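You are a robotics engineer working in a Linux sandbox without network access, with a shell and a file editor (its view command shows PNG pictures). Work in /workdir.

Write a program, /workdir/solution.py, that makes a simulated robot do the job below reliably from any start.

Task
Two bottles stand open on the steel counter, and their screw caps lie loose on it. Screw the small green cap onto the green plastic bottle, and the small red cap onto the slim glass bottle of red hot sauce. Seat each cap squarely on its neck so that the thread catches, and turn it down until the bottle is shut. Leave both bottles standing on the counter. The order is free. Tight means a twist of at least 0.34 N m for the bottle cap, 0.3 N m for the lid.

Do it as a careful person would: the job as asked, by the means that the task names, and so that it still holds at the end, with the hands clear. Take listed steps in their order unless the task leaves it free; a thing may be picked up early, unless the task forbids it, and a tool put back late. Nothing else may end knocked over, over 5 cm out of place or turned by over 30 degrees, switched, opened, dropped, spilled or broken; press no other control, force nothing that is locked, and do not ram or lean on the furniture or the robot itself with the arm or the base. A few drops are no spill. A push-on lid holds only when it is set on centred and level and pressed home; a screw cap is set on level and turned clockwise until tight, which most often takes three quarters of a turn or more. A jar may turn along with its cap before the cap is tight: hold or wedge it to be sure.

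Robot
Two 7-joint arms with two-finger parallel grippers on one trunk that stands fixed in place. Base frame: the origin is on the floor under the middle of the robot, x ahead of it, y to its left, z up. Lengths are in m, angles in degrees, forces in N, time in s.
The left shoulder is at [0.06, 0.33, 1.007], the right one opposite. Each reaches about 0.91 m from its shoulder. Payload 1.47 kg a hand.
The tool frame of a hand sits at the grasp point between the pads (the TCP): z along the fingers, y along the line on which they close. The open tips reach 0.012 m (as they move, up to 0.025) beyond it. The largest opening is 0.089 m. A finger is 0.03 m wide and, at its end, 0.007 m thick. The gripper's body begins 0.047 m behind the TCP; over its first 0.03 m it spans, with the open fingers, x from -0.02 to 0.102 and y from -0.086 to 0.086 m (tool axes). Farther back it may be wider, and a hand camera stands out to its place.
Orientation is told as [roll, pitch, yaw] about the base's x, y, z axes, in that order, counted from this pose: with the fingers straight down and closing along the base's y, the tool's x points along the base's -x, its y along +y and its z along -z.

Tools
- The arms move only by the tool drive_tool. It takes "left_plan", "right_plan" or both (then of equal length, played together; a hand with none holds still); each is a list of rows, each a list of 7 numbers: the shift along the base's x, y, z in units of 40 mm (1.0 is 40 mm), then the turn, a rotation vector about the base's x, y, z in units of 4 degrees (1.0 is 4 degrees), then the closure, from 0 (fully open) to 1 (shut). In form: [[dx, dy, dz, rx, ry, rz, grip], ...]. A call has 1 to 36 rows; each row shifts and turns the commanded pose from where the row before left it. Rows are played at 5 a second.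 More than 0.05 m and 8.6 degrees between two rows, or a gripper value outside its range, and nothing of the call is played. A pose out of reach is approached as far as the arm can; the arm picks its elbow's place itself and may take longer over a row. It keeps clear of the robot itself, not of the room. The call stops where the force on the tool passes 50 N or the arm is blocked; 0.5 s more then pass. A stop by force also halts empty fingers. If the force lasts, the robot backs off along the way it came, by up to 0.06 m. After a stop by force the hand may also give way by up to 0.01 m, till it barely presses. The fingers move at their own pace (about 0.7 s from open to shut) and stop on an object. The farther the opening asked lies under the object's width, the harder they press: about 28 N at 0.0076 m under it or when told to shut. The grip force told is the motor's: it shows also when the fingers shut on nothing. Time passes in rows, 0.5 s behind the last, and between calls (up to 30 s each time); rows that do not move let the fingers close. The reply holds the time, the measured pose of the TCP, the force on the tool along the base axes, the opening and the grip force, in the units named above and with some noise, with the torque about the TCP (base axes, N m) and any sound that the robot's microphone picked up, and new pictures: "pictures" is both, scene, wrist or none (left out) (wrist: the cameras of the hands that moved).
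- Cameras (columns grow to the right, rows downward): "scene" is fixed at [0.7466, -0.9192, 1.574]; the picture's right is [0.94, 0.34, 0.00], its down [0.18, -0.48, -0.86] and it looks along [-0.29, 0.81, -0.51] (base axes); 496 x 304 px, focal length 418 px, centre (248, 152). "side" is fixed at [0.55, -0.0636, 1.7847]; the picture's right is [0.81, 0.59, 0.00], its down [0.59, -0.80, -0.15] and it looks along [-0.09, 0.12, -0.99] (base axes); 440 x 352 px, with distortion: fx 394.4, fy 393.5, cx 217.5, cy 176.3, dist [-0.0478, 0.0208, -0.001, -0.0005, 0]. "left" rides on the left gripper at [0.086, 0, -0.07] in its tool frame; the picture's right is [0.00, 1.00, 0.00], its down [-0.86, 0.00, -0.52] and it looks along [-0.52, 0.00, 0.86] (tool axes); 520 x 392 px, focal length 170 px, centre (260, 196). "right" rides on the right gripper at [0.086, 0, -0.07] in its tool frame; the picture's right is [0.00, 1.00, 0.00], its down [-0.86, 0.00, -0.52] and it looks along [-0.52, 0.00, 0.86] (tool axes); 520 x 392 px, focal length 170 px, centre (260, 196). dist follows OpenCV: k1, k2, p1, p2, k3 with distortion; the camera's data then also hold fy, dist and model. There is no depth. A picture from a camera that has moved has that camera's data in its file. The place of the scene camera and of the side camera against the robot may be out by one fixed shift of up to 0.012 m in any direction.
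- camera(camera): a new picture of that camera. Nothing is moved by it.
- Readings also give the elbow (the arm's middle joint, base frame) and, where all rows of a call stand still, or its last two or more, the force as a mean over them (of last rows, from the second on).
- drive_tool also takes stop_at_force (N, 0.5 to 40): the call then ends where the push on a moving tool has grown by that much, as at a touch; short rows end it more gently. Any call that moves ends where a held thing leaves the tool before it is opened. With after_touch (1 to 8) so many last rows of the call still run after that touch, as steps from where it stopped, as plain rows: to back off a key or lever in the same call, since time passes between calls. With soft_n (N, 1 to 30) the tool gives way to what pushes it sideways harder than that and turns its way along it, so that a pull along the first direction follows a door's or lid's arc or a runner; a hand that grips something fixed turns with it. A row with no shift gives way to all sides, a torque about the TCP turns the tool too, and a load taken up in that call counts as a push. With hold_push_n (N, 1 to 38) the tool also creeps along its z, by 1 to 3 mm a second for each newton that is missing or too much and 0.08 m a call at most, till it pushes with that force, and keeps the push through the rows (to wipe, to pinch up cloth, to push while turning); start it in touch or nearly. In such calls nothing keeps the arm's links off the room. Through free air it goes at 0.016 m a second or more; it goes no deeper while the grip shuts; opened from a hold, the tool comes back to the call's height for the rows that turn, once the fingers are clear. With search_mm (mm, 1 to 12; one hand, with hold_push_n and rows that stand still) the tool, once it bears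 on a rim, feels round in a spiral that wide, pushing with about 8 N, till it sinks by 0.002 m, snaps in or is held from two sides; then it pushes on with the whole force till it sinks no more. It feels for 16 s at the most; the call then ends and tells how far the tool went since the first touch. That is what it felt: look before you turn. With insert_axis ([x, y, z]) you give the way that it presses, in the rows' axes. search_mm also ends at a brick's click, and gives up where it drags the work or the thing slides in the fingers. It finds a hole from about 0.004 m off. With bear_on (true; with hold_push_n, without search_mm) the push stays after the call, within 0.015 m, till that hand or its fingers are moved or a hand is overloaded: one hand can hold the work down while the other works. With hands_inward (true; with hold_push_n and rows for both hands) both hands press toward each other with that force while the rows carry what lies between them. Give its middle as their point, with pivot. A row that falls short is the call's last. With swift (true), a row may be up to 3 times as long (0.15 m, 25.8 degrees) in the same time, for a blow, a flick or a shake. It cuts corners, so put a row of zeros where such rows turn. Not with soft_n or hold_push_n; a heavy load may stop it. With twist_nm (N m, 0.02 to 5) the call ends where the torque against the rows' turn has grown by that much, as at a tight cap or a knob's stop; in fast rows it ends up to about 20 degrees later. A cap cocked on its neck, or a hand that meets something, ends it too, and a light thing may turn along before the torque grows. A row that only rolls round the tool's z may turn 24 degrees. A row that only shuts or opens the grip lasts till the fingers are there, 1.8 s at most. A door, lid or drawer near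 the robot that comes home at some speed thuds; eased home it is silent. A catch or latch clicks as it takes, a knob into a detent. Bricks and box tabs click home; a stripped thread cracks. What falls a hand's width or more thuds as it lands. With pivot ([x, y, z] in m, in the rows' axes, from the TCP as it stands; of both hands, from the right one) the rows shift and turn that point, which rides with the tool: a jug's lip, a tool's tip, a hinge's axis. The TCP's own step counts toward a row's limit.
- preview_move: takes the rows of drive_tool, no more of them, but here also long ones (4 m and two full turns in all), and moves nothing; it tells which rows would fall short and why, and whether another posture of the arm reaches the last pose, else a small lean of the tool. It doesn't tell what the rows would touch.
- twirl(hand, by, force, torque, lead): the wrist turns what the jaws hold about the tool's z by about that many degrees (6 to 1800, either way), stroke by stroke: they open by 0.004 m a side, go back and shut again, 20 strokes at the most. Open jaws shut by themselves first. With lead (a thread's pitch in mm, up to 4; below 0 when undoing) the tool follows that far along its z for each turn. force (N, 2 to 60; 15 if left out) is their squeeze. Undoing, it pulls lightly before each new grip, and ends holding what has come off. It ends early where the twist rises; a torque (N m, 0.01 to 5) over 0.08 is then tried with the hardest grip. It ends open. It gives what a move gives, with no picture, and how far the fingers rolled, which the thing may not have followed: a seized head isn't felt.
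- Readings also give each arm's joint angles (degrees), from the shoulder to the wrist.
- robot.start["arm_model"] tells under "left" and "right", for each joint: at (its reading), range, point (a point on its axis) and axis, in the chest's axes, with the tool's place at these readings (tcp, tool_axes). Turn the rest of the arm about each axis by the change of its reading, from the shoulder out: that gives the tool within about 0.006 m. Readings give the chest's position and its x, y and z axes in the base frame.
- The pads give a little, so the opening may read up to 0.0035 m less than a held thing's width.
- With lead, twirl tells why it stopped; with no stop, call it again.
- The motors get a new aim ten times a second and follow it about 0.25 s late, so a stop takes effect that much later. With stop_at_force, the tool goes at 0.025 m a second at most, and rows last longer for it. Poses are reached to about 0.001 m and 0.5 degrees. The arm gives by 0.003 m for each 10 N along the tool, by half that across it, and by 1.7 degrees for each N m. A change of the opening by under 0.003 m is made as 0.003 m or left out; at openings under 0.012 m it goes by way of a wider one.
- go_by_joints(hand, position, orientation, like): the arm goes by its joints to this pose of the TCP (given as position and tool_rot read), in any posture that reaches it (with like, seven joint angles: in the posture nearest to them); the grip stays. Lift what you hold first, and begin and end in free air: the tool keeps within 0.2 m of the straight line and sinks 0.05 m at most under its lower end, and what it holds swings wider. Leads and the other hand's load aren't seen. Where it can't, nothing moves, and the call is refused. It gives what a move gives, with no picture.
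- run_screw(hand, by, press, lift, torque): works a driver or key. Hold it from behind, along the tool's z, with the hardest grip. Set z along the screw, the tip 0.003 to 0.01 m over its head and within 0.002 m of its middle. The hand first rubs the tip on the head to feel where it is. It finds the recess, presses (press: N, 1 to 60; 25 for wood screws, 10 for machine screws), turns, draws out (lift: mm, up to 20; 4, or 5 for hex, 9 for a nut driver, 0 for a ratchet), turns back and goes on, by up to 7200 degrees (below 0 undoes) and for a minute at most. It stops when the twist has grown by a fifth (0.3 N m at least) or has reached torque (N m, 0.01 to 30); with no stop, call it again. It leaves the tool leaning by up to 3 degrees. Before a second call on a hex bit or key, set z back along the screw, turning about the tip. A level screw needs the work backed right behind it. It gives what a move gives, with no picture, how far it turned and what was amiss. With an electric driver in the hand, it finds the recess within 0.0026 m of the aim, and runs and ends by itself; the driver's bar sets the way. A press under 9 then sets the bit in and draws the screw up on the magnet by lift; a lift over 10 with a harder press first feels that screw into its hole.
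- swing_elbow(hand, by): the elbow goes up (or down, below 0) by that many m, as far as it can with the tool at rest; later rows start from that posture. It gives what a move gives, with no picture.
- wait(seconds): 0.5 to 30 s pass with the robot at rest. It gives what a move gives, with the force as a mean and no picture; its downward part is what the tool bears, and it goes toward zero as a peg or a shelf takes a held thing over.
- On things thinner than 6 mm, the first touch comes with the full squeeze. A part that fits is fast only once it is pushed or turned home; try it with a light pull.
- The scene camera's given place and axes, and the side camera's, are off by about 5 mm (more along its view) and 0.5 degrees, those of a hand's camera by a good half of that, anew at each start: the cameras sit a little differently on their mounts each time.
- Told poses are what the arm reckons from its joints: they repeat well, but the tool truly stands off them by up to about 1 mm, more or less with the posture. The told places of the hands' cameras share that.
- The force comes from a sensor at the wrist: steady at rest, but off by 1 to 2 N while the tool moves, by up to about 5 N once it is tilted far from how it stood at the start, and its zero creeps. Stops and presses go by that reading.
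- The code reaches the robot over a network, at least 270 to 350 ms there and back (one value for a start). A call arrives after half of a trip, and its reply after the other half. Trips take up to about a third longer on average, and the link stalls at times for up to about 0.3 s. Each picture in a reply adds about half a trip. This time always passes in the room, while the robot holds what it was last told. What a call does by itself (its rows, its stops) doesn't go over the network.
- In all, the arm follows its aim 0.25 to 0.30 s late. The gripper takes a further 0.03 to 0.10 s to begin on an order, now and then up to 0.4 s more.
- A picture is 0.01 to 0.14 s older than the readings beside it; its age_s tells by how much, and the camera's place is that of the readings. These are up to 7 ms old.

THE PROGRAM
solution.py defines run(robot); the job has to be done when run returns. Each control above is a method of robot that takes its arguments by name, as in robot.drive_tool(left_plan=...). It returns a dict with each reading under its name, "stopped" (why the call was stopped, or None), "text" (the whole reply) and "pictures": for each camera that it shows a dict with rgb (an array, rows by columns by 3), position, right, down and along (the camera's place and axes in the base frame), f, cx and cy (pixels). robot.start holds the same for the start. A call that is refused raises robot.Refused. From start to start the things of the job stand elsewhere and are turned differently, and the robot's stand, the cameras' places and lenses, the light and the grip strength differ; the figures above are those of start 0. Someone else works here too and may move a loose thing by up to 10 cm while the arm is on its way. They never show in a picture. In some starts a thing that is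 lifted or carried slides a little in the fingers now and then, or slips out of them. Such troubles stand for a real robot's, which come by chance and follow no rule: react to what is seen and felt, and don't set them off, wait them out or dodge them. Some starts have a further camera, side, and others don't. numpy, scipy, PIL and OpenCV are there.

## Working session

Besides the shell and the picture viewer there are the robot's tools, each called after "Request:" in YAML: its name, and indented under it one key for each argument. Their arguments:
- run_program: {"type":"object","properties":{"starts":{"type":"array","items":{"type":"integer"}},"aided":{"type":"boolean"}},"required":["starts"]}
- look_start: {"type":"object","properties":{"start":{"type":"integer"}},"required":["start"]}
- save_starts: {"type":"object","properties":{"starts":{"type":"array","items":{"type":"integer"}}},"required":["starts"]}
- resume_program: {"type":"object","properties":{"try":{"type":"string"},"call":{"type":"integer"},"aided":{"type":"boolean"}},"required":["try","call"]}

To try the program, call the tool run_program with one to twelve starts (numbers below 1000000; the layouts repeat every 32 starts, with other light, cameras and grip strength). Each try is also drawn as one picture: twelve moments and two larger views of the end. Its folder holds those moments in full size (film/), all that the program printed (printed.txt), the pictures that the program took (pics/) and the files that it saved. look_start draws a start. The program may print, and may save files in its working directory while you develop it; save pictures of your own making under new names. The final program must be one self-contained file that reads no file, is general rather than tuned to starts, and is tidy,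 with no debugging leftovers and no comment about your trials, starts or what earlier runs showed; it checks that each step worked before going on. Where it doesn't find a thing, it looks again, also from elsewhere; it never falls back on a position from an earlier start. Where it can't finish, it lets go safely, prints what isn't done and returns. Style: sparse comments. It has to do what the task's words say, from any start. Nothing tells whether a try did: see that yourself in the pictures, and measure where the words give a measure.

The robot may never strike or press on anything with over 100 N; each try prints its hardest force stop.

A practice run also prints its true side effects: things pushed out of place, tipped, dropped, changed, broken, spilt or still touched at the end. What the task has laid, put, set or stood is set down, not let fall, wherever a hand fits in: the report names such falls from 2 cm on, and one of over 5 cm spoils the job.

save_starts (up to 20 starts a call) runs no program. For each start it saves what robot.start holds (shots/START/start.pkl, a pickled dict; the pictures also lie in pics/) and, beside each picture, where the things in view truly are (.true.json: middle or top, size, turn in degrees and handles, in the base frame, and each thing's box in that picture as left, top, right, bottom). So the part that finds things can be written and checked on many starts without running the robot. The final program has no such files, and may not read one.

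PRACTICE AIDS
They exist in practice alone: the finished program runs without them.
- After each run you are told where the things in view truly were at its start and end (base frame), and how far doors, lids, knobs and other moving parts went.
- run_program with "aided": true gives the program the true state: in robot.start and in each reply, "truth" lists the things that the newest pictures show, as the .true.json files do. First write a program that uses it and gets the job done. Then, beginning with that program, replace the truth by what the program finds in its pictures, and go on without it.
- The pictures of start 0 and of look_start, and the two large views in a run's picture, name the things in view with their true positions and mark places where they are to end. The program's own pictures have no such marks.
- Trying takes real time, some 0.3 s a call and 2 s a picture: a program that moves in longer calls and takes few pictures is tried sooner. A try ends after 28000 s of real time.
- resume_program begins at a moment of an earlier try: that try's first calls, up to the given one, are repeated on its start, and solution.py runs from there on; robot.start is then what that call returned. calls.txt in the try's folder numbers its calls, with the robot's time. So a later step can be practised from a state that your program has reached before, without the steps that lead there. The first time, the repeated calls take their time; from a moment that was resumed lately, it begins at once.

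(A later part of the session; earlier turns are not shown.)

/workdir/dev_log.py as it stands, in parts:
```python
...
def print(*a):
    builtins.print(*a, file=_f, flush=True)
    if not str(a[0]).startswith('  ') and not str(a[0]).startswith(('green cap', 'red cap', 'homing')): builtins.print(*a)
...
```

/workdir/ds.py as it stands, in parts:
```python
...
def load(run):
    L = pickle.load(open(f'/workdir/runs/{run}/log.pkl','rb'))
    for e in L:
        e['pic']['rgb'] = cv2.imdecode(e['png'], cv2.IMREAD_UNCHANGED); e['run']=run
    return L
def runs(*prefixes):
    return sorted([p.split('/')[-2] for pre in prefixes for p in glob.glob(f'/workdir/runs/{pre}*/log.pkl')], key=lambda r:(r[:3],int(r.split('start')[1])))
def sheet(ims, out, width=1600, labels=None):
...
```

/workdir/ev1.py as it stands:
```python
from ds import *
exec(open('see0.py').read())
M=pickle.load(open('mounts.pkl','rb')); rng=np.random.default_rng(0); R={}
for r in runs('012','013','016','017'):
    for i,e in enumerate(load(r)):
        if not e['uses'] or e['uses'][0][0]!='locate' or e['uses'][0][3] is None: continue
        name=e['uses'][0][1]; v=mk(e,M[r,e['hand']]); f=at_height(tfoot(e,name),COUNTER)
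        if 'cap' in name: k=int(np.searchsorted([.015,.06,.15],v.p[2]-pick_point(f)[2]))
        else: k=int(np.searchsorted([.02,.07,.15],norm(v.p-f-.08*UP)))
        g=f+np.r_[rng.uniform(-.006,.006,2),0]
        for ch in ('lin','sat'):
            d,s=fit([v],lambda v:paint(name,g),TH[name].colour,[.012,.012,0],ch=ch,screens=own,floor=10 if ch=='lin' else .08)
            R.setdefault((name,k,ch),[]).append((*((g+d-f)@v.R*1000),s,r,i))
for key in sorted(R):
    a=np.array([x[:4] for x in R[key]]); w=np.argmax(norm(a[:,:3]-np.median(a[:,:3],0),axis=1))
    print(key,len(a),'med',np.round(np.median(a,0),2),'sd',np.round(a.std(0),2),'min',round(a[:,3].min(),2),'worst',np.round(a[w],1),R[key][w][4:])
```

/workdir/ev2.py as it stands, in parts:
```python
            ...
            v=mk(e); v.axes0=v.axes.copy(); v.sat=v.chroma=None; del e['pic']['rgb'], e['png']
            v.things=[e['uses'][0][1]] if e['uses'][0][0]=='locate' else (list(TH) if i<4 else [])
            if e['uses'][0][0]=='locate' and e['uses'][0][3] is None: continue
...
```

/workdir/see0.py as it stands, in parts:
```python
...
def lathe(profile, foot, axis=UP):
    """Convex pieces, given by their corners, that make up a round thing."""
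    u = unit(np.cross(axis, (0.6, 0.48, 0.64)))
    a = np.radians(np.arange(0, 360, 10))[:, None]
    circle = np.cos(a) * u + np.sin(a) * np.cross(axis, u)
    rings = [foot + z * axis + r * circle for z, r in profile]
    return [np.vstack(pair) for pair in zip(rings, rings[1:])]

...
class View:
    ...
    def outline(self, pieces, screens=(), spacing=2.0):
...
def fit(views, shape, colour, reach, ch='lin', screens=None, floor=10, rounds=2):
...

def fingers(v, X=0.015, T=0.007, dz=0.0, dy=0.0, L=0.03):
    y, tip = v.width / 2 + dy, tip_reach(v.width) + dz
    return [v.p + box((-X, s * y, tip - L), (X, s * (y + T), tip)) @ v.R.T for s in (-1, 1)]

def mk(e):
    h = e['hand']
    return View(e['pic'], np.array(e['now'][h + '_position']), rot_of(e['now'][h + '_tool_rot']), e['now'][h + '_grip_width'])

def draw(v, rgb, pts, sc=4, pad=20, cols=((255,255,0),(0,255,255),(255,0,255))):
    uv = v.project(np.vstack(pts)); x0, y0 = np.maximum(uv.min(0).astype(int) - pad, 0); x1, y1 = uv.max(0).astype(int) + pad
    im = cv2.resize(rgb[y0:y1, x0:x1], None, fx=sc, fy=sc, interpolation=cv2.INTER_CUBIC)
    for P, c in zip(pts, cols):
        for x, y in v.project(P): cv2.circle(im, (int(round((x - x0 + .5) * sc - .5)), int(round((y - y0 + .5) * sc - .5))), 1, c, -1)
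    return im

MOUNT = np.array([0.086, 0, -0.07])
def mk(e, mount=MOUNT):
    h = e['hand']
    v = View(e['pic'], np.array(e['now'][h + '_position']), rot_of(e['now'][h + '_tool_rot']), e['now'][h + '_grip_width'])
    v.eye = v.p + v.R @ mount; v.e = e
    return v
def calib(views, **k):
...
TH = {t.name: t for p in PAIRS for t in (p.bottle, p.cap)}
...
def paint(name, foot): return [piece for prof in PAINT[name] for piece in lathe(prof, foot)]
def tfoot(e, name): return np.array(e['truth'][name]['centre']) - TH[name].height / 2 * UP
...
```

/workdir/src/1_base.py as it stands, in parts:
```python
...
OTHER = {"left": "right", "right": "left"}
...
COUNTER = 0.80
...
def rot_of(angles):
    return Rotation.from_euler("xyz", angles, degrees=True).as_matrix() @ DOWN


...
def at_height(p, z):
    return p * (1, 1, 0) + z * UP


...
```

```bash
cd /workdir && export OMP_NUM_THREADS=1 && sed -i "s/(list(TH) if i<4 else \[\])/(list(e['truth']) if i<4 else [])/" ev2.py && time python ev2.py
```

```text
0 {'X': 14.74, 'T': 7.26, 'dz': -0.91, 'dy': -0.08, 'dzmid': -0.95, 'dymid': -0.04} rms 0.1616518599784003
1 {'X': 14.66, 'T': 7.35, 'dz': -1.27, 'dy': -0.08, 'dzmid': -1.29, 'dymid': -0.03} rms 0.14977464733967882
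2 {'X': 14.64, 'T': 7.39, 'dz': -1.41, 'dy': -0.05, 'dzmid': -1.42, 'dymid': -0.02} rms 0.14455899185969262
3 {'X': 14.63, 'T': 7.41, 'dz': -1.47, 'dy': -0.03, 'dzmid': -1.46, 'dymid': -0.0} rms 0.1430486033044617
4 {'X': 14.64, 'T': 7.42, 'dz': -1.5, 'dy': -0.02, 'dzmid': -1.49, 'dymid': 0.0} rms 0.14248364636950733
5 {'X': 14.64, 'T': 7.42, 'dz': -1.51, 'dy': -0.01, 'dzmid': -1.5, 'dymid': 0.01} rms 0.14223290763439939
green bottle [[[3.2, 26.7], [7.6, 28.1], [31.1, 31.0], [56.9, 32.6], [80.0, 31.4], [94.1, 30.9], [103.9, 27.1], [116.8, 21.9], [126.6, 10.6], [143.2, 10.8]]]
green cap [[[-0.7, 12.9], [15.6, 14.1], [16.0, 13.8]]]
red cap [[[-0.1, 13.1], [17.0, 12.7], [17.3, 12.5]]]
hot sauce bottle [[[5.5, 22.4], [91.1, 18.4]], [[163.4, 13.5], [166.7, 13.6]]]
cams [-0.2127  0.2144 -0.262  -0.7436  1.0611 -0.552 ] [2.6296 1.4746 3.5611 2.975  2.8904 3.5549]
green bottle [-0.0922 -0.0365  0.    ] [0.3075 0.3822 0.    ]
green cap [-0.0835 -0.2257  0.    ] [0.328  0.3824 0.    ]
red cap [ 0.0768 -0.1203  0.    ] [0.352  0.3178 0.    ]
hot sauce bottle [ 0.0319 -0.0615  0.    ] [0.3238 0.3183 0.    ]
real	0m20.028s
user	0m18.131s
sys	0m1.882s
```

```bash
cd /workdir && export OMP_NUM_THREADS=1 && sed -i 's/def fingers(v, X=0.015, T=0.007, dz=0.0/def fingers(v, X=0.0146, T=0.0074, dz=-0.0015/' see0.py && cat >> see0.py <<'EOF'
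PAINT = {'green bottle': [((0.003, 0.0267), (0.031, 0.031), (0.057, 0.0326), (0.094, 0.0307), (0.104, 0.0271), (0.117, 0.0218), (0.127, 0.0106), (0.143, 0.0108))],
         'green cap': [((0, 0.0137), (0.016, 0.014))], 'red cap': [((0, 0.0131), (0.0172, 0.0127))],
         'hot sauce bottle': [((0.005, 0.0222), (0.078, 0.0222)), ((0.078, 0.0186), (0.091, 0.0186)), ((0.1634, 0.0135), (0.1667, 0.0135))]}
EOF
python - <<'EOF'
from ds import *
exec(open('see0.py').read())
cams=pickle.load(open('ba.pkl','rb'))[0]
M={};D=[]
for r in runs('012','013','016','017'):
    L=load(r)
    for h in OTHER:
        V=[mk(e) for e in L if e['hand']==h and e['now'][h+'_grip_width']>.085]
        M[r,h]=calib(V[:3])[0]
        if (r,h) in cams: c=cams[r,h]; D.append(M[r,h]-MOUNT-c[:3]-np.cross(c[3:],MOUNT-[0,0,.0]))
print(np.mean(D,0)*1000,np.std(D,0)*1000)
pickle.dump(M,open('mounts.pkl','wb'))
EOF
sed -i "s/for r in runs('012','013','016','017'):/for r in [r for r in runs('012','013','016','017') if r!='013_start9']:/" ev1.py; python ev1.py
```

```text
[0.0835 0.2587 0.1307] [0.5141 0.924  0.7481]
('green bottle', 0, 'lin') 42 med [-0.02  0.14 -0.31  0.71] sd [0.04 0.56 0.56 0.09] min 0.48 worst [-0.   1.8 -0.4  0.7] ('017_start23', 7)
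('green bottle', 0, 'sat') 42 med [-0.03  0.06 -0.42  0.63] sd [0.04 0.54 0.59 0.07] min 0.45 worst [ 0.1 -0.2  1.4  0.4] ('013_start8', 21)
('green bottle', 1, 'lin') 34 med [-0.04 -0.08 -0.56  0.7 ] sd [0.05 0.63 0.76 0.06] min 0.53 worst [-0.2  0.8 -2.4  0.7] ('013_start1', 6)
('green bottle', 1, 'sat') 34 med [-0.09 -0.2  -1.25  0.63] sd [0.07 0.61 1.03 0.05] min 0.5 worst [ 0.1 -0.2  1.5  0.5] ('013_start8', 20)
('green bottle', 2, 'lin') 34 med [-0.02 -0.05 -0.21  0.73] sd [0.07 0.76 0.96 0.06] min 0.56 worst [ 0.1 -2.1  1.6  0.7] ('017_start15', 41)
('green bottle', 2, 'sat') 34 med [-0.08 -0.26 -1.25  0.66] sd [0.09 0.74 1.32 0.05] min 0.54 worst [ 0.1 -0.3  2.2  0.5] ('013_start8', 19)
('green bottle', 3, 'lin') 34 med [ 0.06 -0.12  0.91  0.77] sd [0.1  1.05 1.44 0.04] min 0.65 worst [-0.2 -0.6 -2.6  0.8] ('013_start10', 4)
('green bottle', 3, 'sat') 34 med [ 0.05 -0.58  0.7   0.69] sd [0.14 1.2  1.91 0.03] min 0.61 worst [0.3 1.8 4.4 0.6] ('013_start8', 18)
('green cap', 0, 'lin') 25 med [ 0.07  0.37 -0.    0.57] sd [0.39 0.61 0.   0.05] min 0.49 worst [ 1.2 -0.8  0.   0.6] ('013_start6', 26)
('green cap', 0, 'sat') 25 med [0.09 0.33 0.   0.67] sd [0.37 0.61 0.   0.02] min 0.6 worst [ 1.3 -1.   0.   0.7] ('013_start6', 26)
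('green cap', 1, 'lin') 25 med [0.02 0.21 0.   0.6 ] sd [0.34 0.67 0.   0.05] min 0.54 worst [ 0.6 -1.   0.   0.7] ('013_start6', 25)
('green cap', 1, 'sat') 25 med [0.04 0.21 0.   0.69] sd [0.37 0.72 0.   0.04] min 0.55 worst [ 0.6 -1.1  0.   0.7] ('013_start6', 25)
('green cap', 2, 'lin') 25 med [-0.53  0.12  0.    0.65] sd [0.62 0.7  0.   0.07] min 0.47 worst [ 0.1 -1.5  0.   0.7] ('013_start6', 24)
('green cap', 2, 'sat') 25 med [-0.75  0.31  0.    0.69] sd [0.69 0.77 0.   0.08] min 0.43 worst [ 0.1 -1.6  0.   0.7] ('013_start6', 24)
('green cap', 3, 'lin') 25 med [-1.35  0.05  0.    0.79] sd [0.78 1.06 0.   0.05] min 0.65 worst [-1.1 -2.2  0.   0.8] ('013_start6', 23)
('green cap', 3, 'sat') 25 med [-0.66  0.31  0.    0.74] sd [0.74 1.17 0.   0.03] min 0.63 worst [-0.2 -2.5  0.   0.8] ('013_start6', 23)
('hot sauce bottle', 0, 'lin') 44 med [-0.01  0.15 -0.17  0.52] sd [0.08 0.7  1.39 0.05] min 0.41 worst [0.2 1.2 3.4 0.5] ('017_start17', 23)
('hot sauce bottle', 0, 'sat') 44 med [-0.01  0.09 -0.29  0.51] sd [0.09 0.7  1.59 0.04] min 0.41 worst [0.2 1.1 3.4 0.5] ('017_start17', 23)
('hot sauce bottle', 1, 'lin') 27 med [-0.    0.17 -0.05  0.58] sd [0.07 0.71 1.33 0.07] min 0.37 worst [0.2 0.7 3.3 0.6] ('017_start17', 22)
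('hot sauce bottle', 1, 'sat') 27 med [0.   0.06 0.1  0.54] sd [0.08 0.79 1.6  0.06] min 0.4 worst [0.2 1.4 4.9 0.5] ('017_start24', 28)
('hot sauce bottle', 2, 'lin') 26 med [0.01 0.15 0.28 0.61] sd [0.08 0.81 1.56 0.06] min 0.5 worst [-0.2 -1.9 -3.1  0.5] ('013_start3', 5)
('hot sauce bottle', 2, 'sat') 26 med [ 0.03 -0.    0.57  0.57] sd [0.08 0.84 1.61 0.06] min 0.48 worst [0.2 0.  4.7 0.6] ('017_start17', 21)
('hot sauce bottle', 3, 'lin') 26 med [-0.06 -0.28 -1.23  0.61] sd [0.06 0.76 1.19 0.06] min 0.42 worst [0.1 0.6 1.8 0.6] ('017_start17', 20)
('hot sauce bottle', 3, 'sat') 26 med [-0.08 -0.2  -1.52  0.58] sd [0.06 0.84 1.11 0.05] min 0.44 worst [0.1 0.5 1.2 0.5] ('017_start17', 20)
('red cap', 0, 'lin') 24 med [0.3  0.29 0.   0.56] sd [0.53 0.41 0.   0.07] min 0.46 worst [-0.9  0.9 -0.   0.6] ('013_start5', 27)
('red cap', 0, 'sat') 24 med [0.43 0.37 0.   0.73] sd [0.49 0.41 0.   0.02] min 0.68 worst [-0.7  0.9 -0.   0.7] ('013_start5', 27)
('red cap', 1, 'lin') 24 med [ 0.29  0.1  -0.    0.66] sd [0.61 0.54 0.   0.05] min 0.59 worst [-1.3  0.4 -0.   0.6] ('013_start1', 28)
('red cap', 1, 'sat') 24 med [ 0.34  0.11 -0.    0.75] sd [0.61 0.53 0.   0.02] min 0.72 worst [-1.3  0.4 -0.   0.7] ('013_start1', 28)
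('red cap', 2, 'lin') 24 med [-0.05  0.05 -0.    0.74] sd [0.73 0.63 0.   0.04] min 0.65 worst [1.7 0.7 0.  0.8] ('017_start23', 30)
('red cap', 2, 'sat') 24 med [-0.34  0.16 -0.    0.76] sd [0.77 0.63 0.   0.02] min 0.72 worst [1.5 0.9 0.  0.8] ('017_start23', 30)
('red cap', 3, 'lin') 24 med [-1.27 -0.2   0.    0.79] sd [1.23 1.04 0.01 0.04] min 0.66 worst [-3.7  1.1  0.   0.8] ('013_start1', 26)
('red cap', 3, 'sat') 24 med [-0.92 -0.03  0.    0.78] sd [1.19 1.06 0.01 0.05] min 0.62 worst [-4.  -0.7  0.   0.6] ('013_start10', 24)
```

```bash
cd /workdir && export OMP_NUM_THREADS=1 && cat > ev3.py <<'EOF'
from ds import *
exec(open('see0.py').read())
M=pickle.load(open('mounts.pkl','rb'))
NECK={'red cap':('hot sauce bottle',((0.1634, 0.0135), (0.1667, 0.0135))),'green cap':('green bottle',((0.104, 0.0271),(0.117, 0.0218), (0.127, 0.0106), (0.143, 0.0108)))}
out={}
for r in runs('012','013','016','017'):
    if r=='013_start9': continue
    for i,e in enumerate(load(r)):
        if not e['uses'] or e['uses'][0][0]!='rim': continue
        cap=e['uses'][0][1]; b,prof=NECK[cap]; v=mk(e,M[r,e['hand']]); f=at_height(tfoot(e,b),COUNTER); col=TH[b].colour
        scr=(lambda v:lathe(((0.03,.034),(0.104,.0275)),f)) if col=='green' else None
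        d,s=fit([v],lambda v:lathe(prof,f),col,[.005,.005,.003],screens=None)
        d2,s2=fit([v],lambda v:lathe(prof,f),col,[.005,.005,0],screens=None)
        yaw=e['truth'][b]['yaw']; Ry=Rotation.from_euler('z',yaw,degrees=True).as_matrix()
        out.setdefault(col,[]).append(np.r_[d@v.R*1000,s,d2@v.R*1000,(d@Ry*1000)[:2]])
        if col=='red': print(r,i,np.round(d@v.R*1000,1),round(s,2),np.round(d2@v.R*1000,1),'obj',np.round(d@Ry*1000,1),yaw,e['truth'][b]['tilt'])
for c,a in out.items(): print(c,np.round(np.mean(a,0),2),np.round(np.std(a,0),2))
EOF
python ev3.py
```

```text
012_start0 22 [ 0.2 -0.2  1.1] 0.63 [ 0.1 -0.1  1.5] obj [0.6 1.  0.1] -42.0 0
013_start1 25 [-0.5 -0.6  3.3] 0.64 [ 0.1 -0.4  0.9] obj [ 3.   1.4 -0.7] -16.0 0
013_start2 25 [-0.7  1.   0.4] 0.62 [-0.1  1.  -2.4] obj [ 0.1  1.  -0.8] -150.0 0
013_start3 8 [-0.4 -0.5  0.2] 0.71 [-0.1 -0.4 -1.1] obj [ 0.2 -0.4 -0.4] 86.0 0
013_start4 8 [0.2 0.4 0.8] 0.68 [0.1 0.4 1.1] obj [ 0.2 -0.8  0.1] 33.0 0
013_start5 23 [ 0.5  1.8 -4. ] 0.54 [-0.   0.4 -0.9] obj [3.  3.1 0.7] 164.0 0
013_start6 8 [-0.8  0.7 -0.1] 0.67 [-0.1  1.  -2.5] obj [-0.5  0.6 -0.8] 89.0 0
013_start7 9 [-0.4  1.2  1.2] 0.68 [-0.1  1.2 -1.1] obj [ 0.8 -1.5 -0.5] -10.0 0
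013_start8 27 [ 0.  -1.1  1.2] 0.71 [ 0.  -1.1  0.9] obj [ 1.5  0.8 -0.1] 15.0 0
013_start10 23 [-0.8 -0.6  1.1] 0.53 [-0.1 -1.  -1.7] obj [-0.6 -1.  -0.8] 135.0 0
013_start11 9 [-0.2 -0.1  1.3] 0.61 [ 0.  -0.1  0.7] obj [ 1.1  0.8 -0.2] 45.0 0
013_start12 23 [-0.1  0.3 -0.5] 0.61 [-0.1  0.3 -1. ] obj [ 0.2 -0.5 -0.1] -35.0 0
016_start9 8 [-0.7 -0.6  0.3] 0.67 [-0.1 -0.6 -2.2] obj [ 0.1 -0.7 -0.7] 150.0 0
017_start13 9 [-0.3  0.9 -1.1] 0.62 [-0.1  0.8 -1.9] obj [ 0.3  1.3 -0.2] -145.0 0
017_start14 41 [ 0.3  0.1 -0.6] 0.62 [0.1 0.2 0.9] obj [-0.  -0.6  0.3] -35.0 0
017_start15 29 [0.6 0.7 0.4] 0.68 [0.1 0.7 2.4] obj [ 0.7 -0.4  0.6] -51.0 0
017_start16 9 [-0.3 -0.4  1.2] 0.68 [-0.  -0.4 -0.2] obj [-0.5  1.1 -0.4] -108.0 0
017_start16 29 [-0.  -0.6  1.8] 0.51 [ 0.1 -0.6  1.5] obj [-1.5  1.2 -0.1] -110.0 0
017_start17 25 [1.  1.4 0.1] 0.59 [0.2 1.3 4.2] obj [0.2 1.4 1. ] -145.0 0
017_start19 29 [0. 0. 0.] 0.68 [0. 0. 0.] obj [0. 0. 0.] 61.0 0
017_start20 28 [-0.6  0.2  1.1] 0.68 [-0.1  0.2 -0.9] obj [ 0.7  0.7 -0.7] -76.0 0
017_start21 9 [-0.5  0.2  1. ] 0.68 [-0.   0.3 -0.9] obj [ 0.7  0.8 -0.5] -72.0 0
017_start22 8 [-0.7 -0.7  2.3] 0.54 [ 0.  -0.6  0.3] obj [-1.1  2.1 -0.8] -91.0 0
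017_start23 28 [ 0.1 -0.1 -0.3] 0.64 [ 0.  -0.2  0.1] obj [ 0.2 -0.3  0.1] -140.0 0
017_start24 31 [1.4 0.8 1. ] 0.69 [ 0.3 -0.3  6.8] obj [-0.1 -1.4  1.4] 81.0 0
green [-0.11  0.13 -0.4   0.58 -0.04  0.16 -0.62  0.13 -0.02] [0.52 0.62 0.55 0.02 0.13 0.62 1.81 0.7  0.6 ]
red [-0.11  0.17  0.54  0.64  0.01  0.08  0.19  0.36  0.39] [0.56 0.72 1.31 0.06 0.11 0.65 2.06 1.01 1.11]
```

```bash
cd /workdir && export OMP_NUM_THREADS=1 && python - <<'EOF'
from ds import *
exec(open('see0.py').read())
M=pickle.load(open('mounts.pkl','rb')); ims=[]
prof=((0.1634, 0.0135), (0.1667, 0.0135))
for r,i in (('013_start1',25),('013_start5',23),('017_start22',8),('017_start16',29),('017_start24',31),('017_start19',29)):
    e=load(r)[i]; v=mk(e,M[r,e['hand']]); f=at_height(tfoot(e,'hot sauce bottle'),COUNTER)
    d,s=fit([v],lambda v:lathe(prof,f),'red',[.005,.005,.003])
    P=v.outline(lathe(prof,f+d))[0]
    ims.append(draw(v,e['pic']['rgb'],[P],sc=7,pad=9))
    g=np.clip(v.lin['red']*2+40,0,255).astype(np.uint8)
    ims.append(draw(v,np.dstack([g]*3),[P],sc=7,pad=9))
sheet(ims,'v/a.png',width=1200)
EOF
```

```text
(no output)
```

View /workdir/v/a.png

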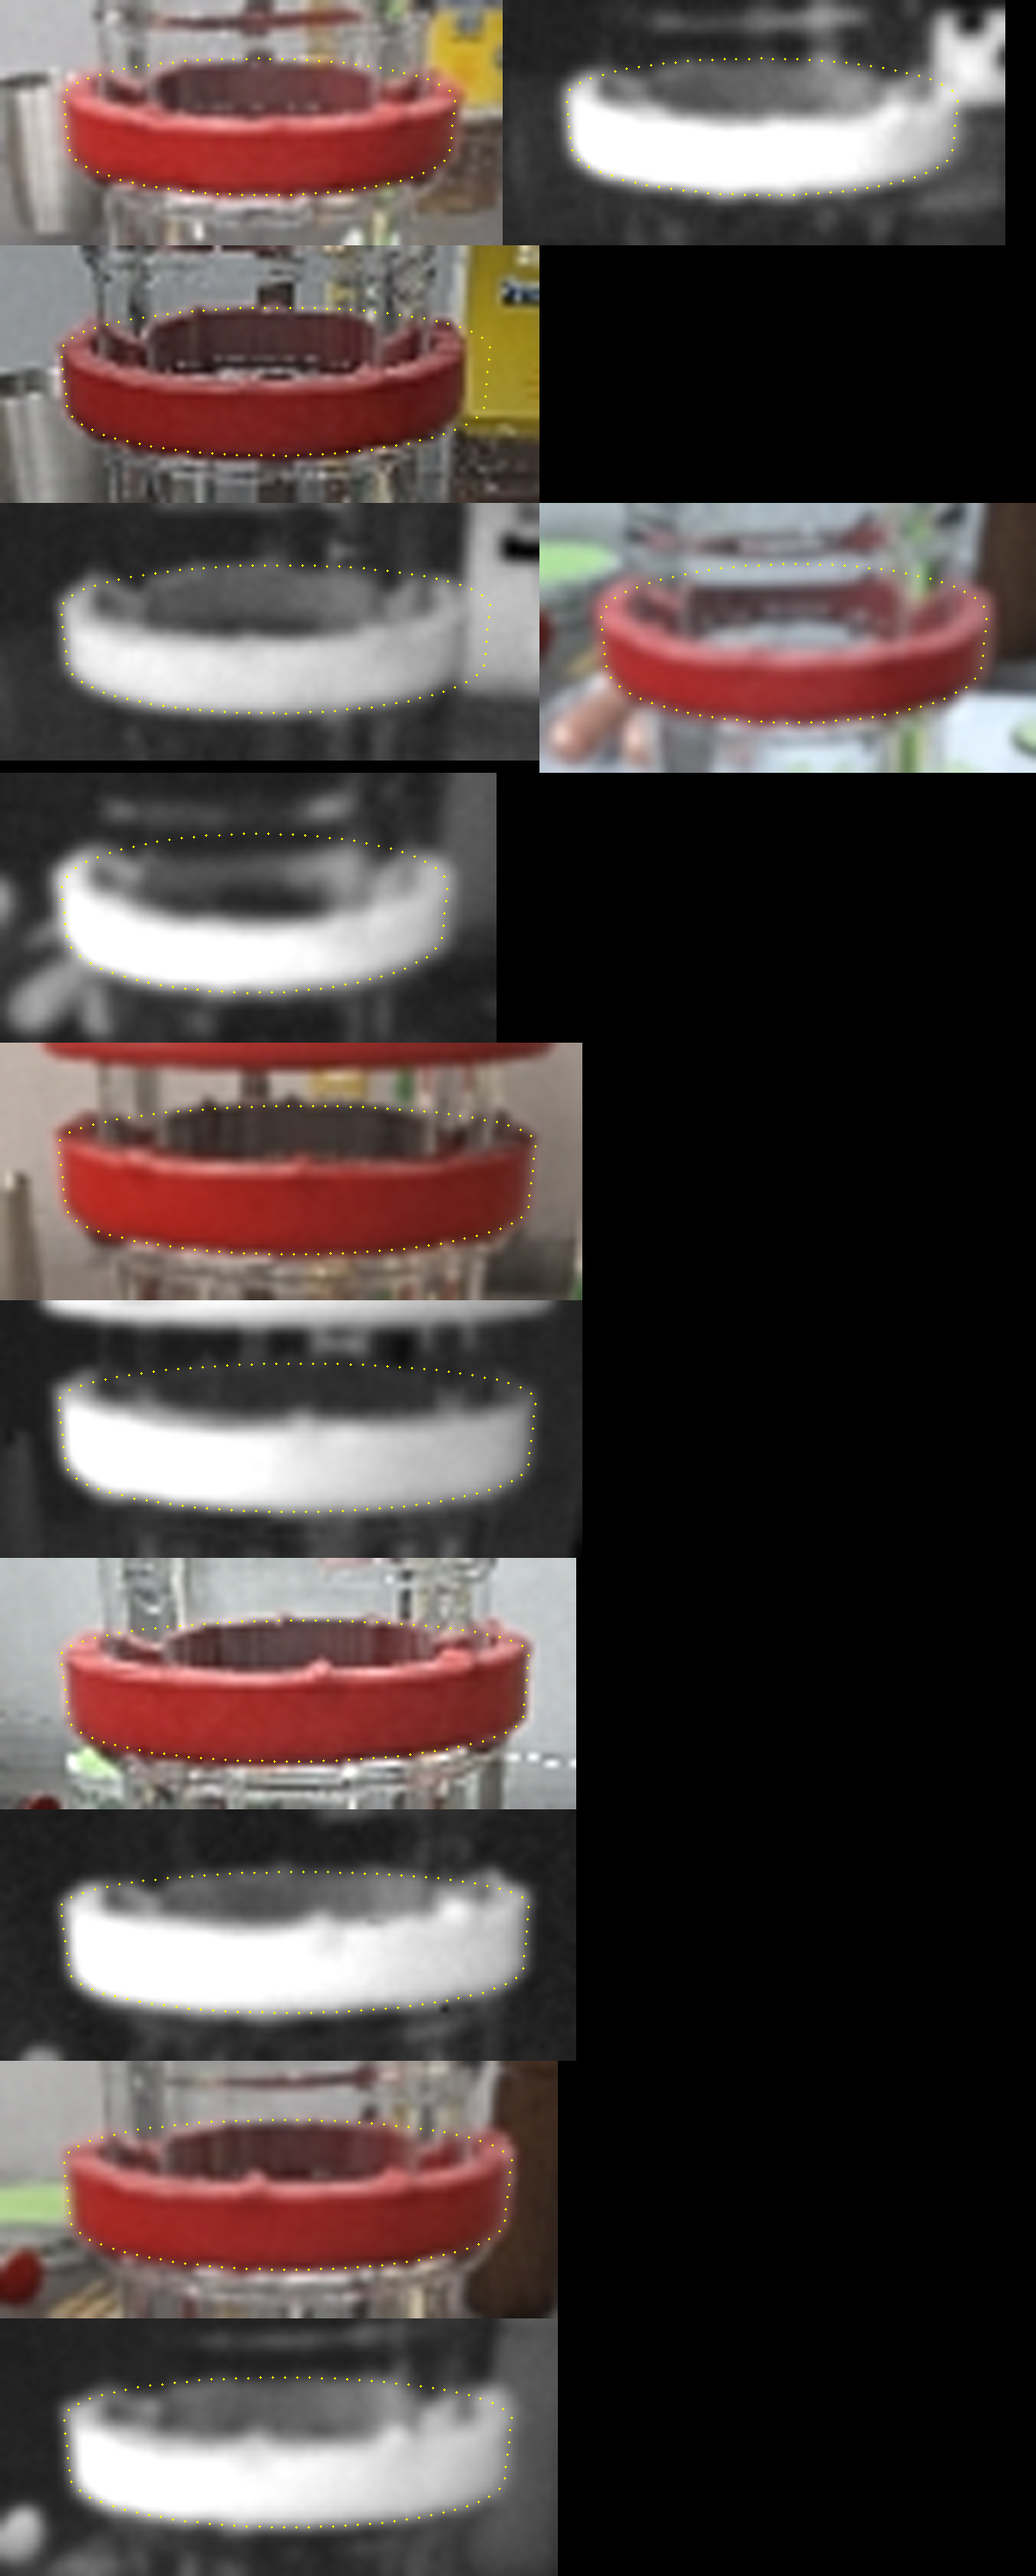

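```bash
cd /workdir && export OMP_NUM_THREADS=1 && cat > ev3.py <<'EOF'
from ds import *
exec(open('see0.py').read())
M=pickle.load(open('mounts.pkl','rb'))
NECK={'red cap':('hot sauce bottle',((0.1634, 0.0135), (0.1667, 0.0135))),'green cap':('green bottle',((0.104, 0.0271),(0.117, 0.0218), (0.127, 0.0106), (0.143, 0.0108)))}
out={}; old=View.outline
def notop(self,*a,**k):
    p,n=old(self,*a,spacing=1.0); k=n[:,2]<.5; return p[k],n[k]
for r in runs('012','013','016','017'):
    if r=='013_start9': continue
    L=load(r)
    for i,e in enumerate(L):
        if not e['uses'] or e['uses'][0][0]!='rim' or (r,i)==('017_start16',29): continue
        cap=e['uses'][0][1]; b,prof=NECK[cap]; v=mk(e,M[r,e['hand']]); f=at_height(tfoot(e,b),COUNTER); col=TH[b].colour
        for ch,fl in (('lin',10),('chroma',10),('sat',.08)):
          for top in (1,0):
            View.outline=old if top else notop
            d,s=fit([v],lambda v:lathe(prof,f),col,[.005,.005,.003],ch=ch,floor=fl,rounds=3)
            out.setdefault((col,ch,top),[]).append(np.r_[d@v.R*1000,s])
        View.outline=old
        # hovering cap, in the order seen
        k=0
        for e2 in L[i+1:i+14]:
            if e2['hand']!=e['hand'] : continue
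            if not e2['uses'] or e2['uses'][0][0]!='cap': break
            w=e2['now'][OTHER[e['hand']]+'_grip_width']; c=tfoot(e2,cap); up=c[2]-f[2]-TH[b].height
            kind='open' if w>.035 else 'high' if up>.014 else 'low'
            if norm((c-f)[:2])>.01: continue
            v2=mk(e2,M[r,e['hand']])
            for ch,fl in (('chroma',10),('sat',.08)):
                d,s=fit([v2],lambda v:paint(cap,c),col,[.005,.005,.004],ch=ch,floor=fl,rounds=3)
                if d is not None: out.setdefault((cap,kind,ch),[]).append(np.r_[d@v.R*1000,s])
for c,a in sorted(out.items(),key=str): print(c,len(a),np.round(np.mean(a,0),2),np.round(np.std(a,0),2),'range z',np.round(np.min(a,0)[2],1),np.round(np.max(a,0)[2],1),'min s',np.round(np.min(a,0)[3],2))
EOF
python ev3.py
```

```text
('green cap', 'high', 'chroma') 22 [-0.13  0.54  3.28  0.54] [0.58 1.12 2.69 0.06] range z 0.2 9.0 min s 0.4
('green cap', 'high', 'sat') 22 [-0.75  0.08 -2.29  0.59] [1.02 0.75 2.2  0.06] range z -7.5 1.5 min s 0.4
('green cap', 'low', 'chroma') 58 [-0.67  0.34  0.53  0.58] [0.57 0.88 0.72 0.04] range z -0.8 2.2 min s 0.51
('green cap', 'low', 'sat') 58 [-0.73  0.13  0.08  0.6 ] [0.57 0.84 0.83 0.02] range z -1.6 1.7 min s 0.56
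('green cap', 'open', 'chroma') 48 [-0.1  -0.06 -0.86  0.58] [0.51 0.64 0.72 0.06] range z -2.3 0.8 min s 0.41
('green cap', 'open', 'sat') 48 [-0.03 -0.04 -2.07  0.53] [0.51 0.71 0.76 0.05] range z -3.6 -0.5 min s 0.4
('green', 'chroma', 0) 25 [-0.25  0.12 -0.43  0.51] [0.51 0.63 0.65 0.01] range z -2.1 0.9 min s 0.48
('green', 'chroma', 1) 25 [-0.1   0.13 -0.41  0.56] [0.52 0.62 0.44 0.02] range z -1.3 0.7 min s 0.53
('green', 'lin', 0) 25 [-0.26  0.12 -0.32  0.52] [0.57 0.63 0.77 0.01] range z -2.1 1.0 min s 0.48
('green', 'lin', 1) 25 [-0.11  0.13 -0.4   0.58] [0.52 0.62 0.55 0.02] range z -1.6 0.7 min s 0.53
('green', 'sat', 0) 25 [ 0.34  0.05 -0.22  0.44] [0.82 0.64 1.   0.02] range z -3.0 1.7 min s 0.4
('green', 'sat', 1) 25 [ 0.05  0.05 -0.35  0.47] [0.59 0.64 0.83 0.02] range z -1.6 1.9 min s 0.43
('red cap', 'high', 'chroma') 9 [-0.79  0.1  -2.2   0.66] [1.59 1.2  1.96 0.09] range z -5.2 1.6 min s 0.47
('red cap', 'high', 'sat') 8 [-1.4   0.27 -2.27  0.73] [0.26 0.86 0.82 0.07] range z -3.3 -1.3 min s 0.63
('red cap', 'low', 'chroma') 54 [ 0.54  0.19 -0.97  0.54] [1.98 1.14 3.15 0.1 ] range z -3.9 11.1 min s 0.39
('red cap', 'low', 'sat') 54 [-0.93  0.07 -3.49  0.68] [0.63 0.84 1.52 0.07] range z -8.4 -0.4 min s 0.55
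('red cap', 'open', 'chroma') 43 [-0.63  0.13 -1.11  0.68] [0.44 0.71 0.87 0.06] range z -3.0 0.6 min s 0.57
('red cap', 'open', 'sat') 43 [-0.67  0.11 -1.4   0.66] [0.43 0.83 0.97 0.1 ] range z -4.5 0.4 min s 0.5
('red', 'chroma', 0) 24 [-0.26  0.16  1.07  0.83] [0.59 0.64 0.75 0.03] range z -0.3 2.7 min s 0.77
('red', 'chroma', 1) 24 [-0.13  0.18  0.6   0.66] [0.57 0.67 1.03 0.04] range z -1.2 3.4 min s 0.55
('red', 'lin', 0) 24 [-0.29  0.14  1.2   0.82] [0.61 0.62 0.83 0.03] range z -0.3 3.0 min s 0.74
('red', 'lin', 1) 24 [-0.11  0.2   0.49  0.64] [0.57 0.72 1.31 0.05] range z -4.0 3.3 min s 0.53
('red', 'sat', 0) 24 [-0.32  0.14  1.02  0.81] [0.54 0.66 0.7  0.02] range z -0.1 2.8 min s 0.73
('red', 'sat', 1) 24 [-0.34  0.14  0.99  0.67] [0.58 0.67 1.29 0.04] range z -1.3 4.4 min s 0.54
```

```bash
cd /workdir && export OMP_NUM_THREADS=1 && cat > ev4.py <<'EOF'
from ds import *
exec(open('see0.py').read())
M=pickle.load(open('mounts.pkl','rb'))
NECK={'red cap':('hot sauce bottle',((0.1634, 0.0133), (0.1667, 0.0133))),'green cap':('green bottle',((0.104, 0.0271),(0.117, 0.0218), (0.127, 0.0106), (0.143, 0.0108)))}
out={}; old=View.outline; ims=[]
def notop(self,*a,**k):
    p,n=old(self,*a,spacing=1.0); k=n[:,2]<.5; return p[k],n[k]
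class H: pass
for r in runs('012','013','016','017'):
    if r=='013_start9': continue
    L=load(r)
    for i,e in enumerate(L):
        if not e['uses'] or e['uses'][0][0]!='rim' or (r,i)==('017_start16',29): continue
        cap=e['uses'][0][1]; b,prof=NECK[cap]; v=mk(e,M[r,e['hand']]); f=at_height(tfoot(e,b),COUNTER); col=TH[b].colour
        View.outline=old if col=='green' else notop
        dn,s=fit([v],lambda v:lathe(prof,f),col,[.005,.005,.003],ch='chroma',rounds=3)
        View.outline=notop
        for e2 in L[i+1:i+14]:
            if e2['hand']!=e['hand'] : continue
            if not e2['uses'] or e2['uses'][0][0]!='cap': break
            o=OTHER[e['hand']]; w=e2['now'][o+'_grip_width']; c=tfoot(e2,cap); up=c[2]-f[2]-TH[b].height
            if norm((c-f)[:2])>.01 or w>.035 or up>.014: continue
            v2=mk(e2,M[r,e['hand']]); deep=r[:3]>'013'
            for ch,fl in (('chroma',10),('sat',.08)):
              for hh in (.002,.005,.012):
                d,s=fit([v2],lambda v:lathe(((0,.0138),(hh,.0138)),c),col,[.005,.005,.004],ch=ch,floor=fl,rounds=3)
                if d is not None: out.setdefault((cap,deep,ch,hh),[]).append(np.r_[(d-dn)@v.R*1000,s])
            h=H(); h.p=np.array(e2['now'][o+'_position']); h.R=rot_of(e2['now'][o+'_tool_rot']); h.width=w
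            d,s=fit([v2],lambda v:fingers(h,L=.011),'dark',[.005,.005,.004],rounds=3)
            out.setdefault((cap,deep,'fingers'),[]).append(np.r_[(d-dn)@v.R*1000,s])
            if deep and len(ims)<40 and (not ims or ims[-1][0]!=(r,cap)): ims.append(((r,cap),draw(v2,e2['pic']['rgb'],[v2.outline([x+d for x in fingers(h,L=.011)])[0]],sc=3,pad=14)))
for c,a in sorted(out.items(),key=str): print(c,len(a),np.round(np.mean(a,0),2),np.round(np.std(a,0),2),'range z',np.round(np.min(a,0)[2],1),np.round(np.max(a,0)[2],1),'min s',np.round(np.min(a,0)[3],2))
sheet([x[1] for x in ims[:15]],'v/a.png')
EOF
python ev4.py
```

```text
Traceback (most recent call last):
  File "/workdir/ev4.py", line 30, in <module>
    out.setdefault((cap,deep,'fingers'),[]).append(np.r_[(d-dn)@v.R*1000,s])
                                                          ~^~~
TypeError: unsupported operand type(s) for -: 'NoneType' and 'float'
```

View /workdir/v/a.png

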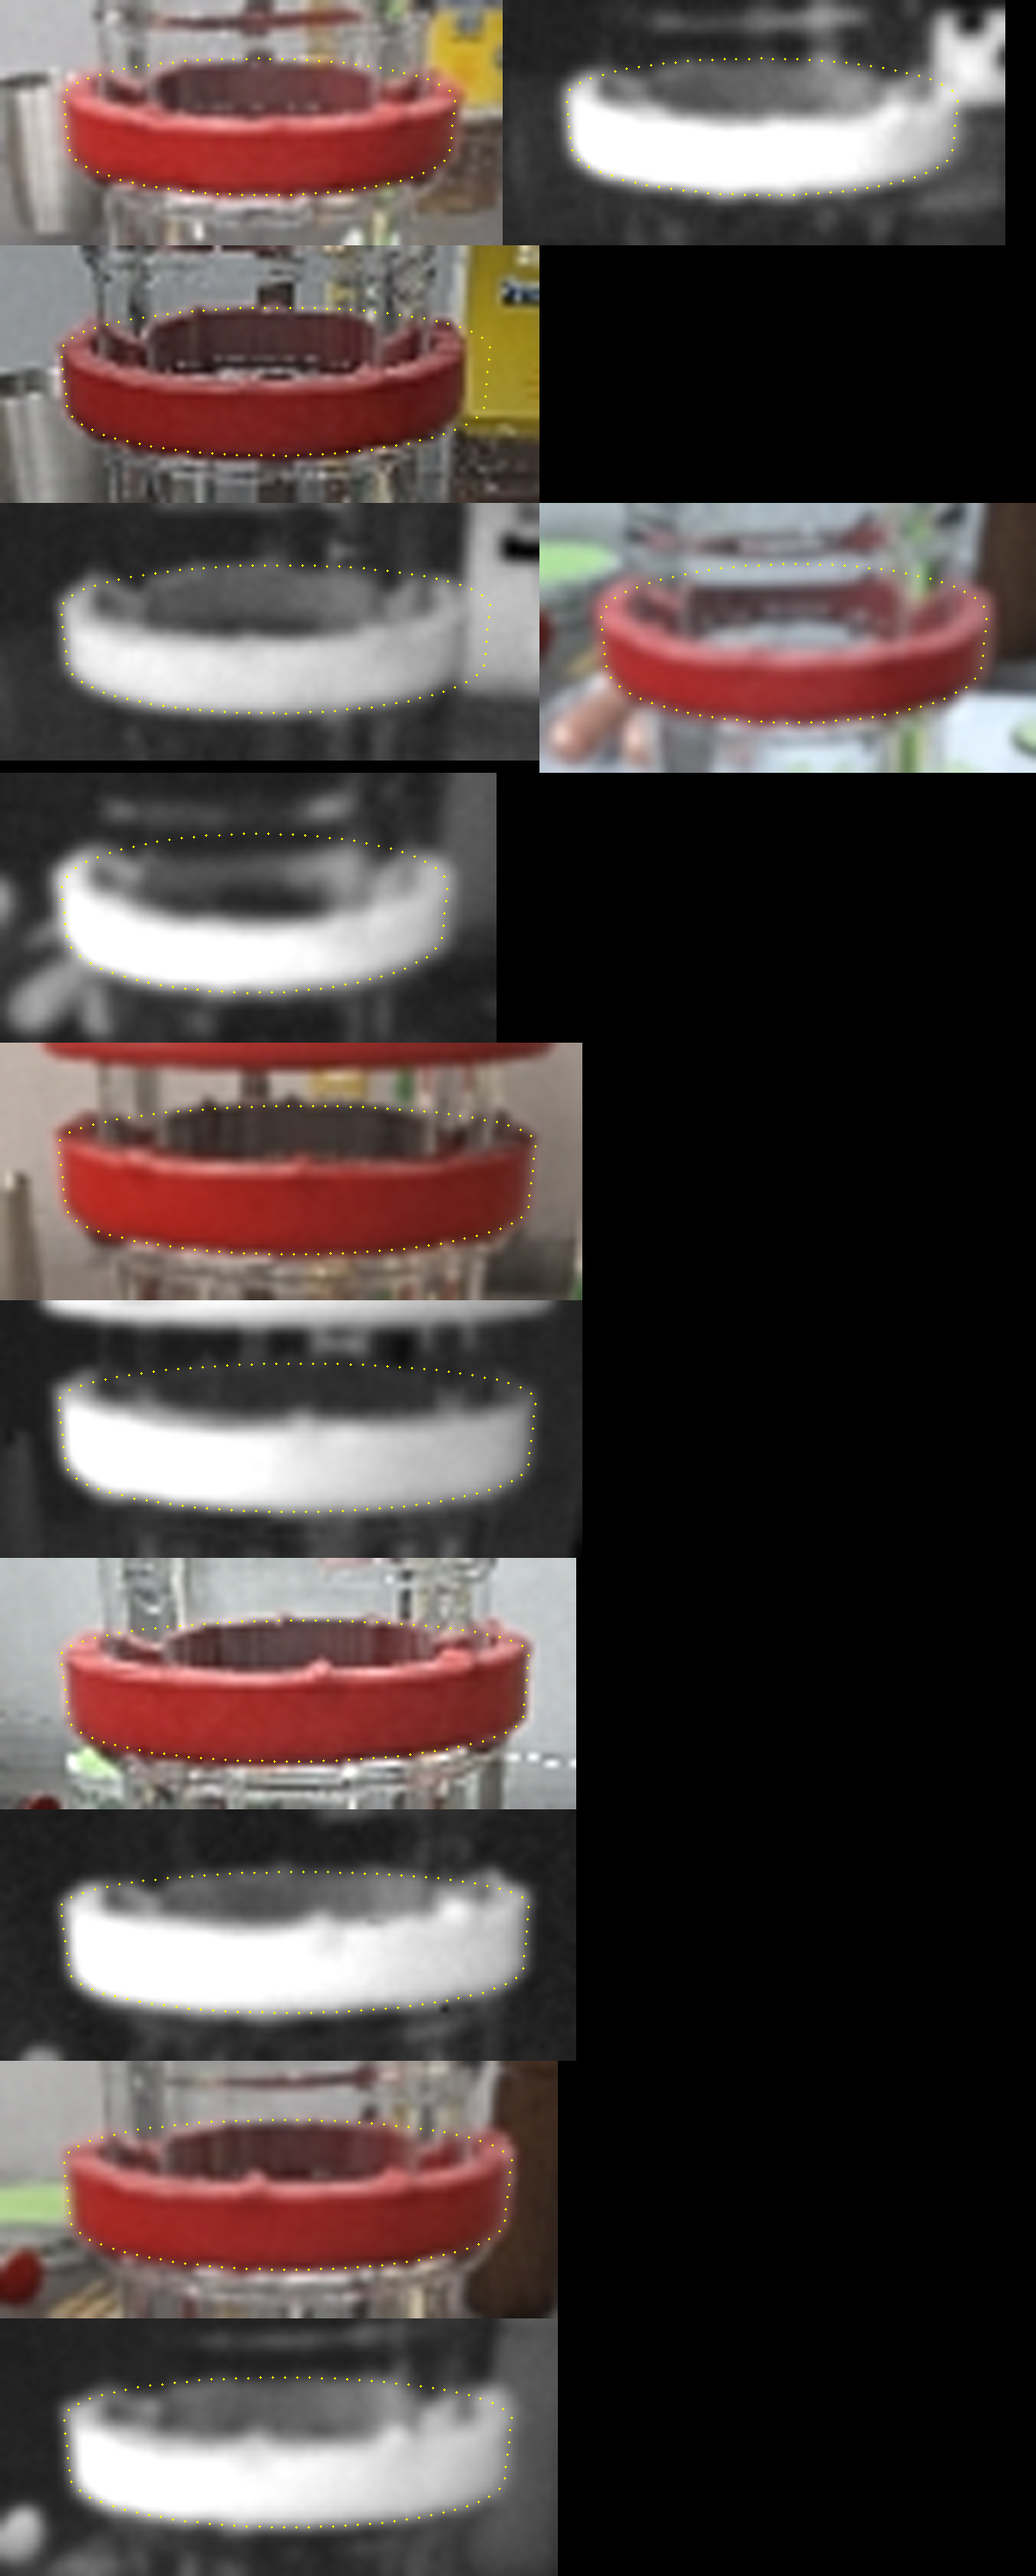

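```bash
cd /workdir && export OMP_NUM_THREADS=1 && sed -i "s/^            out.setdefault((cap,deep,'fingers')/            if d is None: continue\n            out.setdefault((cap,deep,'fingers')/" ev4.py && python ev4.py
```

```text
('green cap', False, 'chroma', 0.002) 24 [-0.17 -0.2  -1.1   0.72] [0.5  0.58 3.25 0.07] range z -5.7 6.7 min s 0.57
('green cap', False, 'chroma', 0.005) 24 [-0.28 -0.1  -0.44  0.69] [0.61 0.63 4.03 0.06] range z -4.5 8.5 min s 0.55
('green cap', False, 'chroma', 0.012) 24 [-0.39  0.16  0.94  0.62] [0.65 0.85 4.11 0.07] range z -4.2 8.3 min s 0.48
('green cap', False, 'fingers') 24 [-1.84 -0.52  0.66  0.42] [0.42 1.21 2.58 0.07] range z -3.5 7.8 min s 0.28
('green cap', False, 'sat', 0.002) 24 [-0.11 -0.05 -2.07  0.73] [0.34 0.51 1.04 0.04] range z -4.3 -0.1 min s 0.64
('green cap', False, 'sat', 0.005) 24 [-0.07 -0.04 -2.52  0.71] [0.35 0.53 0.98 0.04] range z -4.4 -1.3 min s 0.63
('green cap', False, 'sat', 0.012) 24 [-0.02 -0.04 -2.92  0.68] [0.36 0.53 0.77 0.05] range z -4.3 -1.9 min s 0.61
('green cap', True, 'chroma', 0.002) 34 [-0.68 -0.08  1.62  0.71] [0.47 0.71 2.2  0.05] range z -1.4 7.2 min s 0.54
('green cap', True, 'chroma', 0.005) 34 [-0.78  0.07  2.71  0.65] [0.54 0.78 3.02 0.05] range z -1.1 11.4 min s 0.53
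('green cap', True, 'chroma', 0.012) 34 [-1.11  0.28  4.81  0.58] [0.42 1.15 2.48 0.05] range z -1.1 9.8 min s 0.48
('green cap', True, 'fingers') 34 [-2.05 -0.17  1.35  0.43] [0.64 1.27 2.64 0.07] range z -3.9 5.5 min s 0.27
('green cap', True, 'sat', 0.002) 34 [-0.3  -0.06 -0.74  0.72] [0.43 0.63 1.64 0.04] range z -6.8 2.4 min s 0.6
('green cap', True, 'sat', 0.005) 34 [-0.03  0.01 -2.14  0.68] [0.49 0.63 1.79 0.04] range z -7.6 1.8 min s 0.56
('green cap', True, 'sat', 0.012) 34 [ 0.03  0.05 -2.67  0.64] [0.4  0.49 1.1  0.03] range z -3.9 1.3 min s 0.53
('red cap', False, 'chroma', 0.002) 32 [ 1.27 -0.01 -0.    0.56] [1.67 0.75 2.98 0.11] range z -8.0 3.9 min s 0.39
('red cap', False, 'chroma', 0.005) 32 [1.15 0.23 1.45 0.57] [1.75 0.67 1.6  0.11] range z -1.1 7.6 min s 0.39
('red cap', False, 'chroma', 0.012) 32 [1.15 0.3  1.41 0.56] [1.76 0.76 1.48 0.11] range z -2.0 5.9 min s 0.4
('red cap', False, 'fingers') 26 [-1.52  0.15  1.39  0.54] [0.32 0.66 1.24 0.07] range z -1.1 3.6 min s 0.36
('red cap', False, 'sat', 0.002) 32 [0.22 0.12 1.38 0.75] [0.29 0.47 0.95 0.04] range z -1.5 2.7 min s 0.69
('red cap', False, 'sat', 0.005) 32 [0.13 0.1  0.78 0.74] [0.31 0.47 0.94 0.04] range z -1.5 2.4 min s 0.65
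('red cap', False, 'sat', 0.012) 32 [0.06 0.07 0.25 0.72] [0.3  0.5  1.82 0.05] range z -5.9 2.4 min s 0.6
('red cap', True, 'chroma', 0.002) 22 [0.35 0.19 1.61 0.56] [0.42 0.66 2.02 0.08] range z -2.0 6.6 min s 0.42
('red cap', True, 'chroma', 0.005) 22 [0.49 0.47 2.34 0.52] [0.47 1.19 1.99 0.08] range z -0.9 6.9 min s 0.42
('red cap', True, 'chroma', 0.012) 22 [0.49 0.25 2.26 0.51] [0.51 1.21 1.86 0.08] range z -0.9 7.5 min s 0.44
('red cap', True, 'fingers') 22 [-1.4   0.39  2.24  0.54] [0.42 0.47 1.11 0.05] range z -1.3 3.6 min s 0.42
('red cap', True, 'sat', 0.002) 22 [0.27 0.12 0.85 0.69] [0.46 0.59 2.11 0.06] range z -2.2 5.1 min s 0.58
('red cap', True, 'sat', 0.005) 22 [0.25 0.05 0.53 0.66] [0.54 0.62 2.1  0.06] range z -4.0 5.0 min s 0.58
('red cap', True, 'sat', 0.012) 22 [ 0.19 -0.11 -0.05  0.65] [0.64 0.55 2.22 0.06] range z -4.1 5.0 min s 0.59
```

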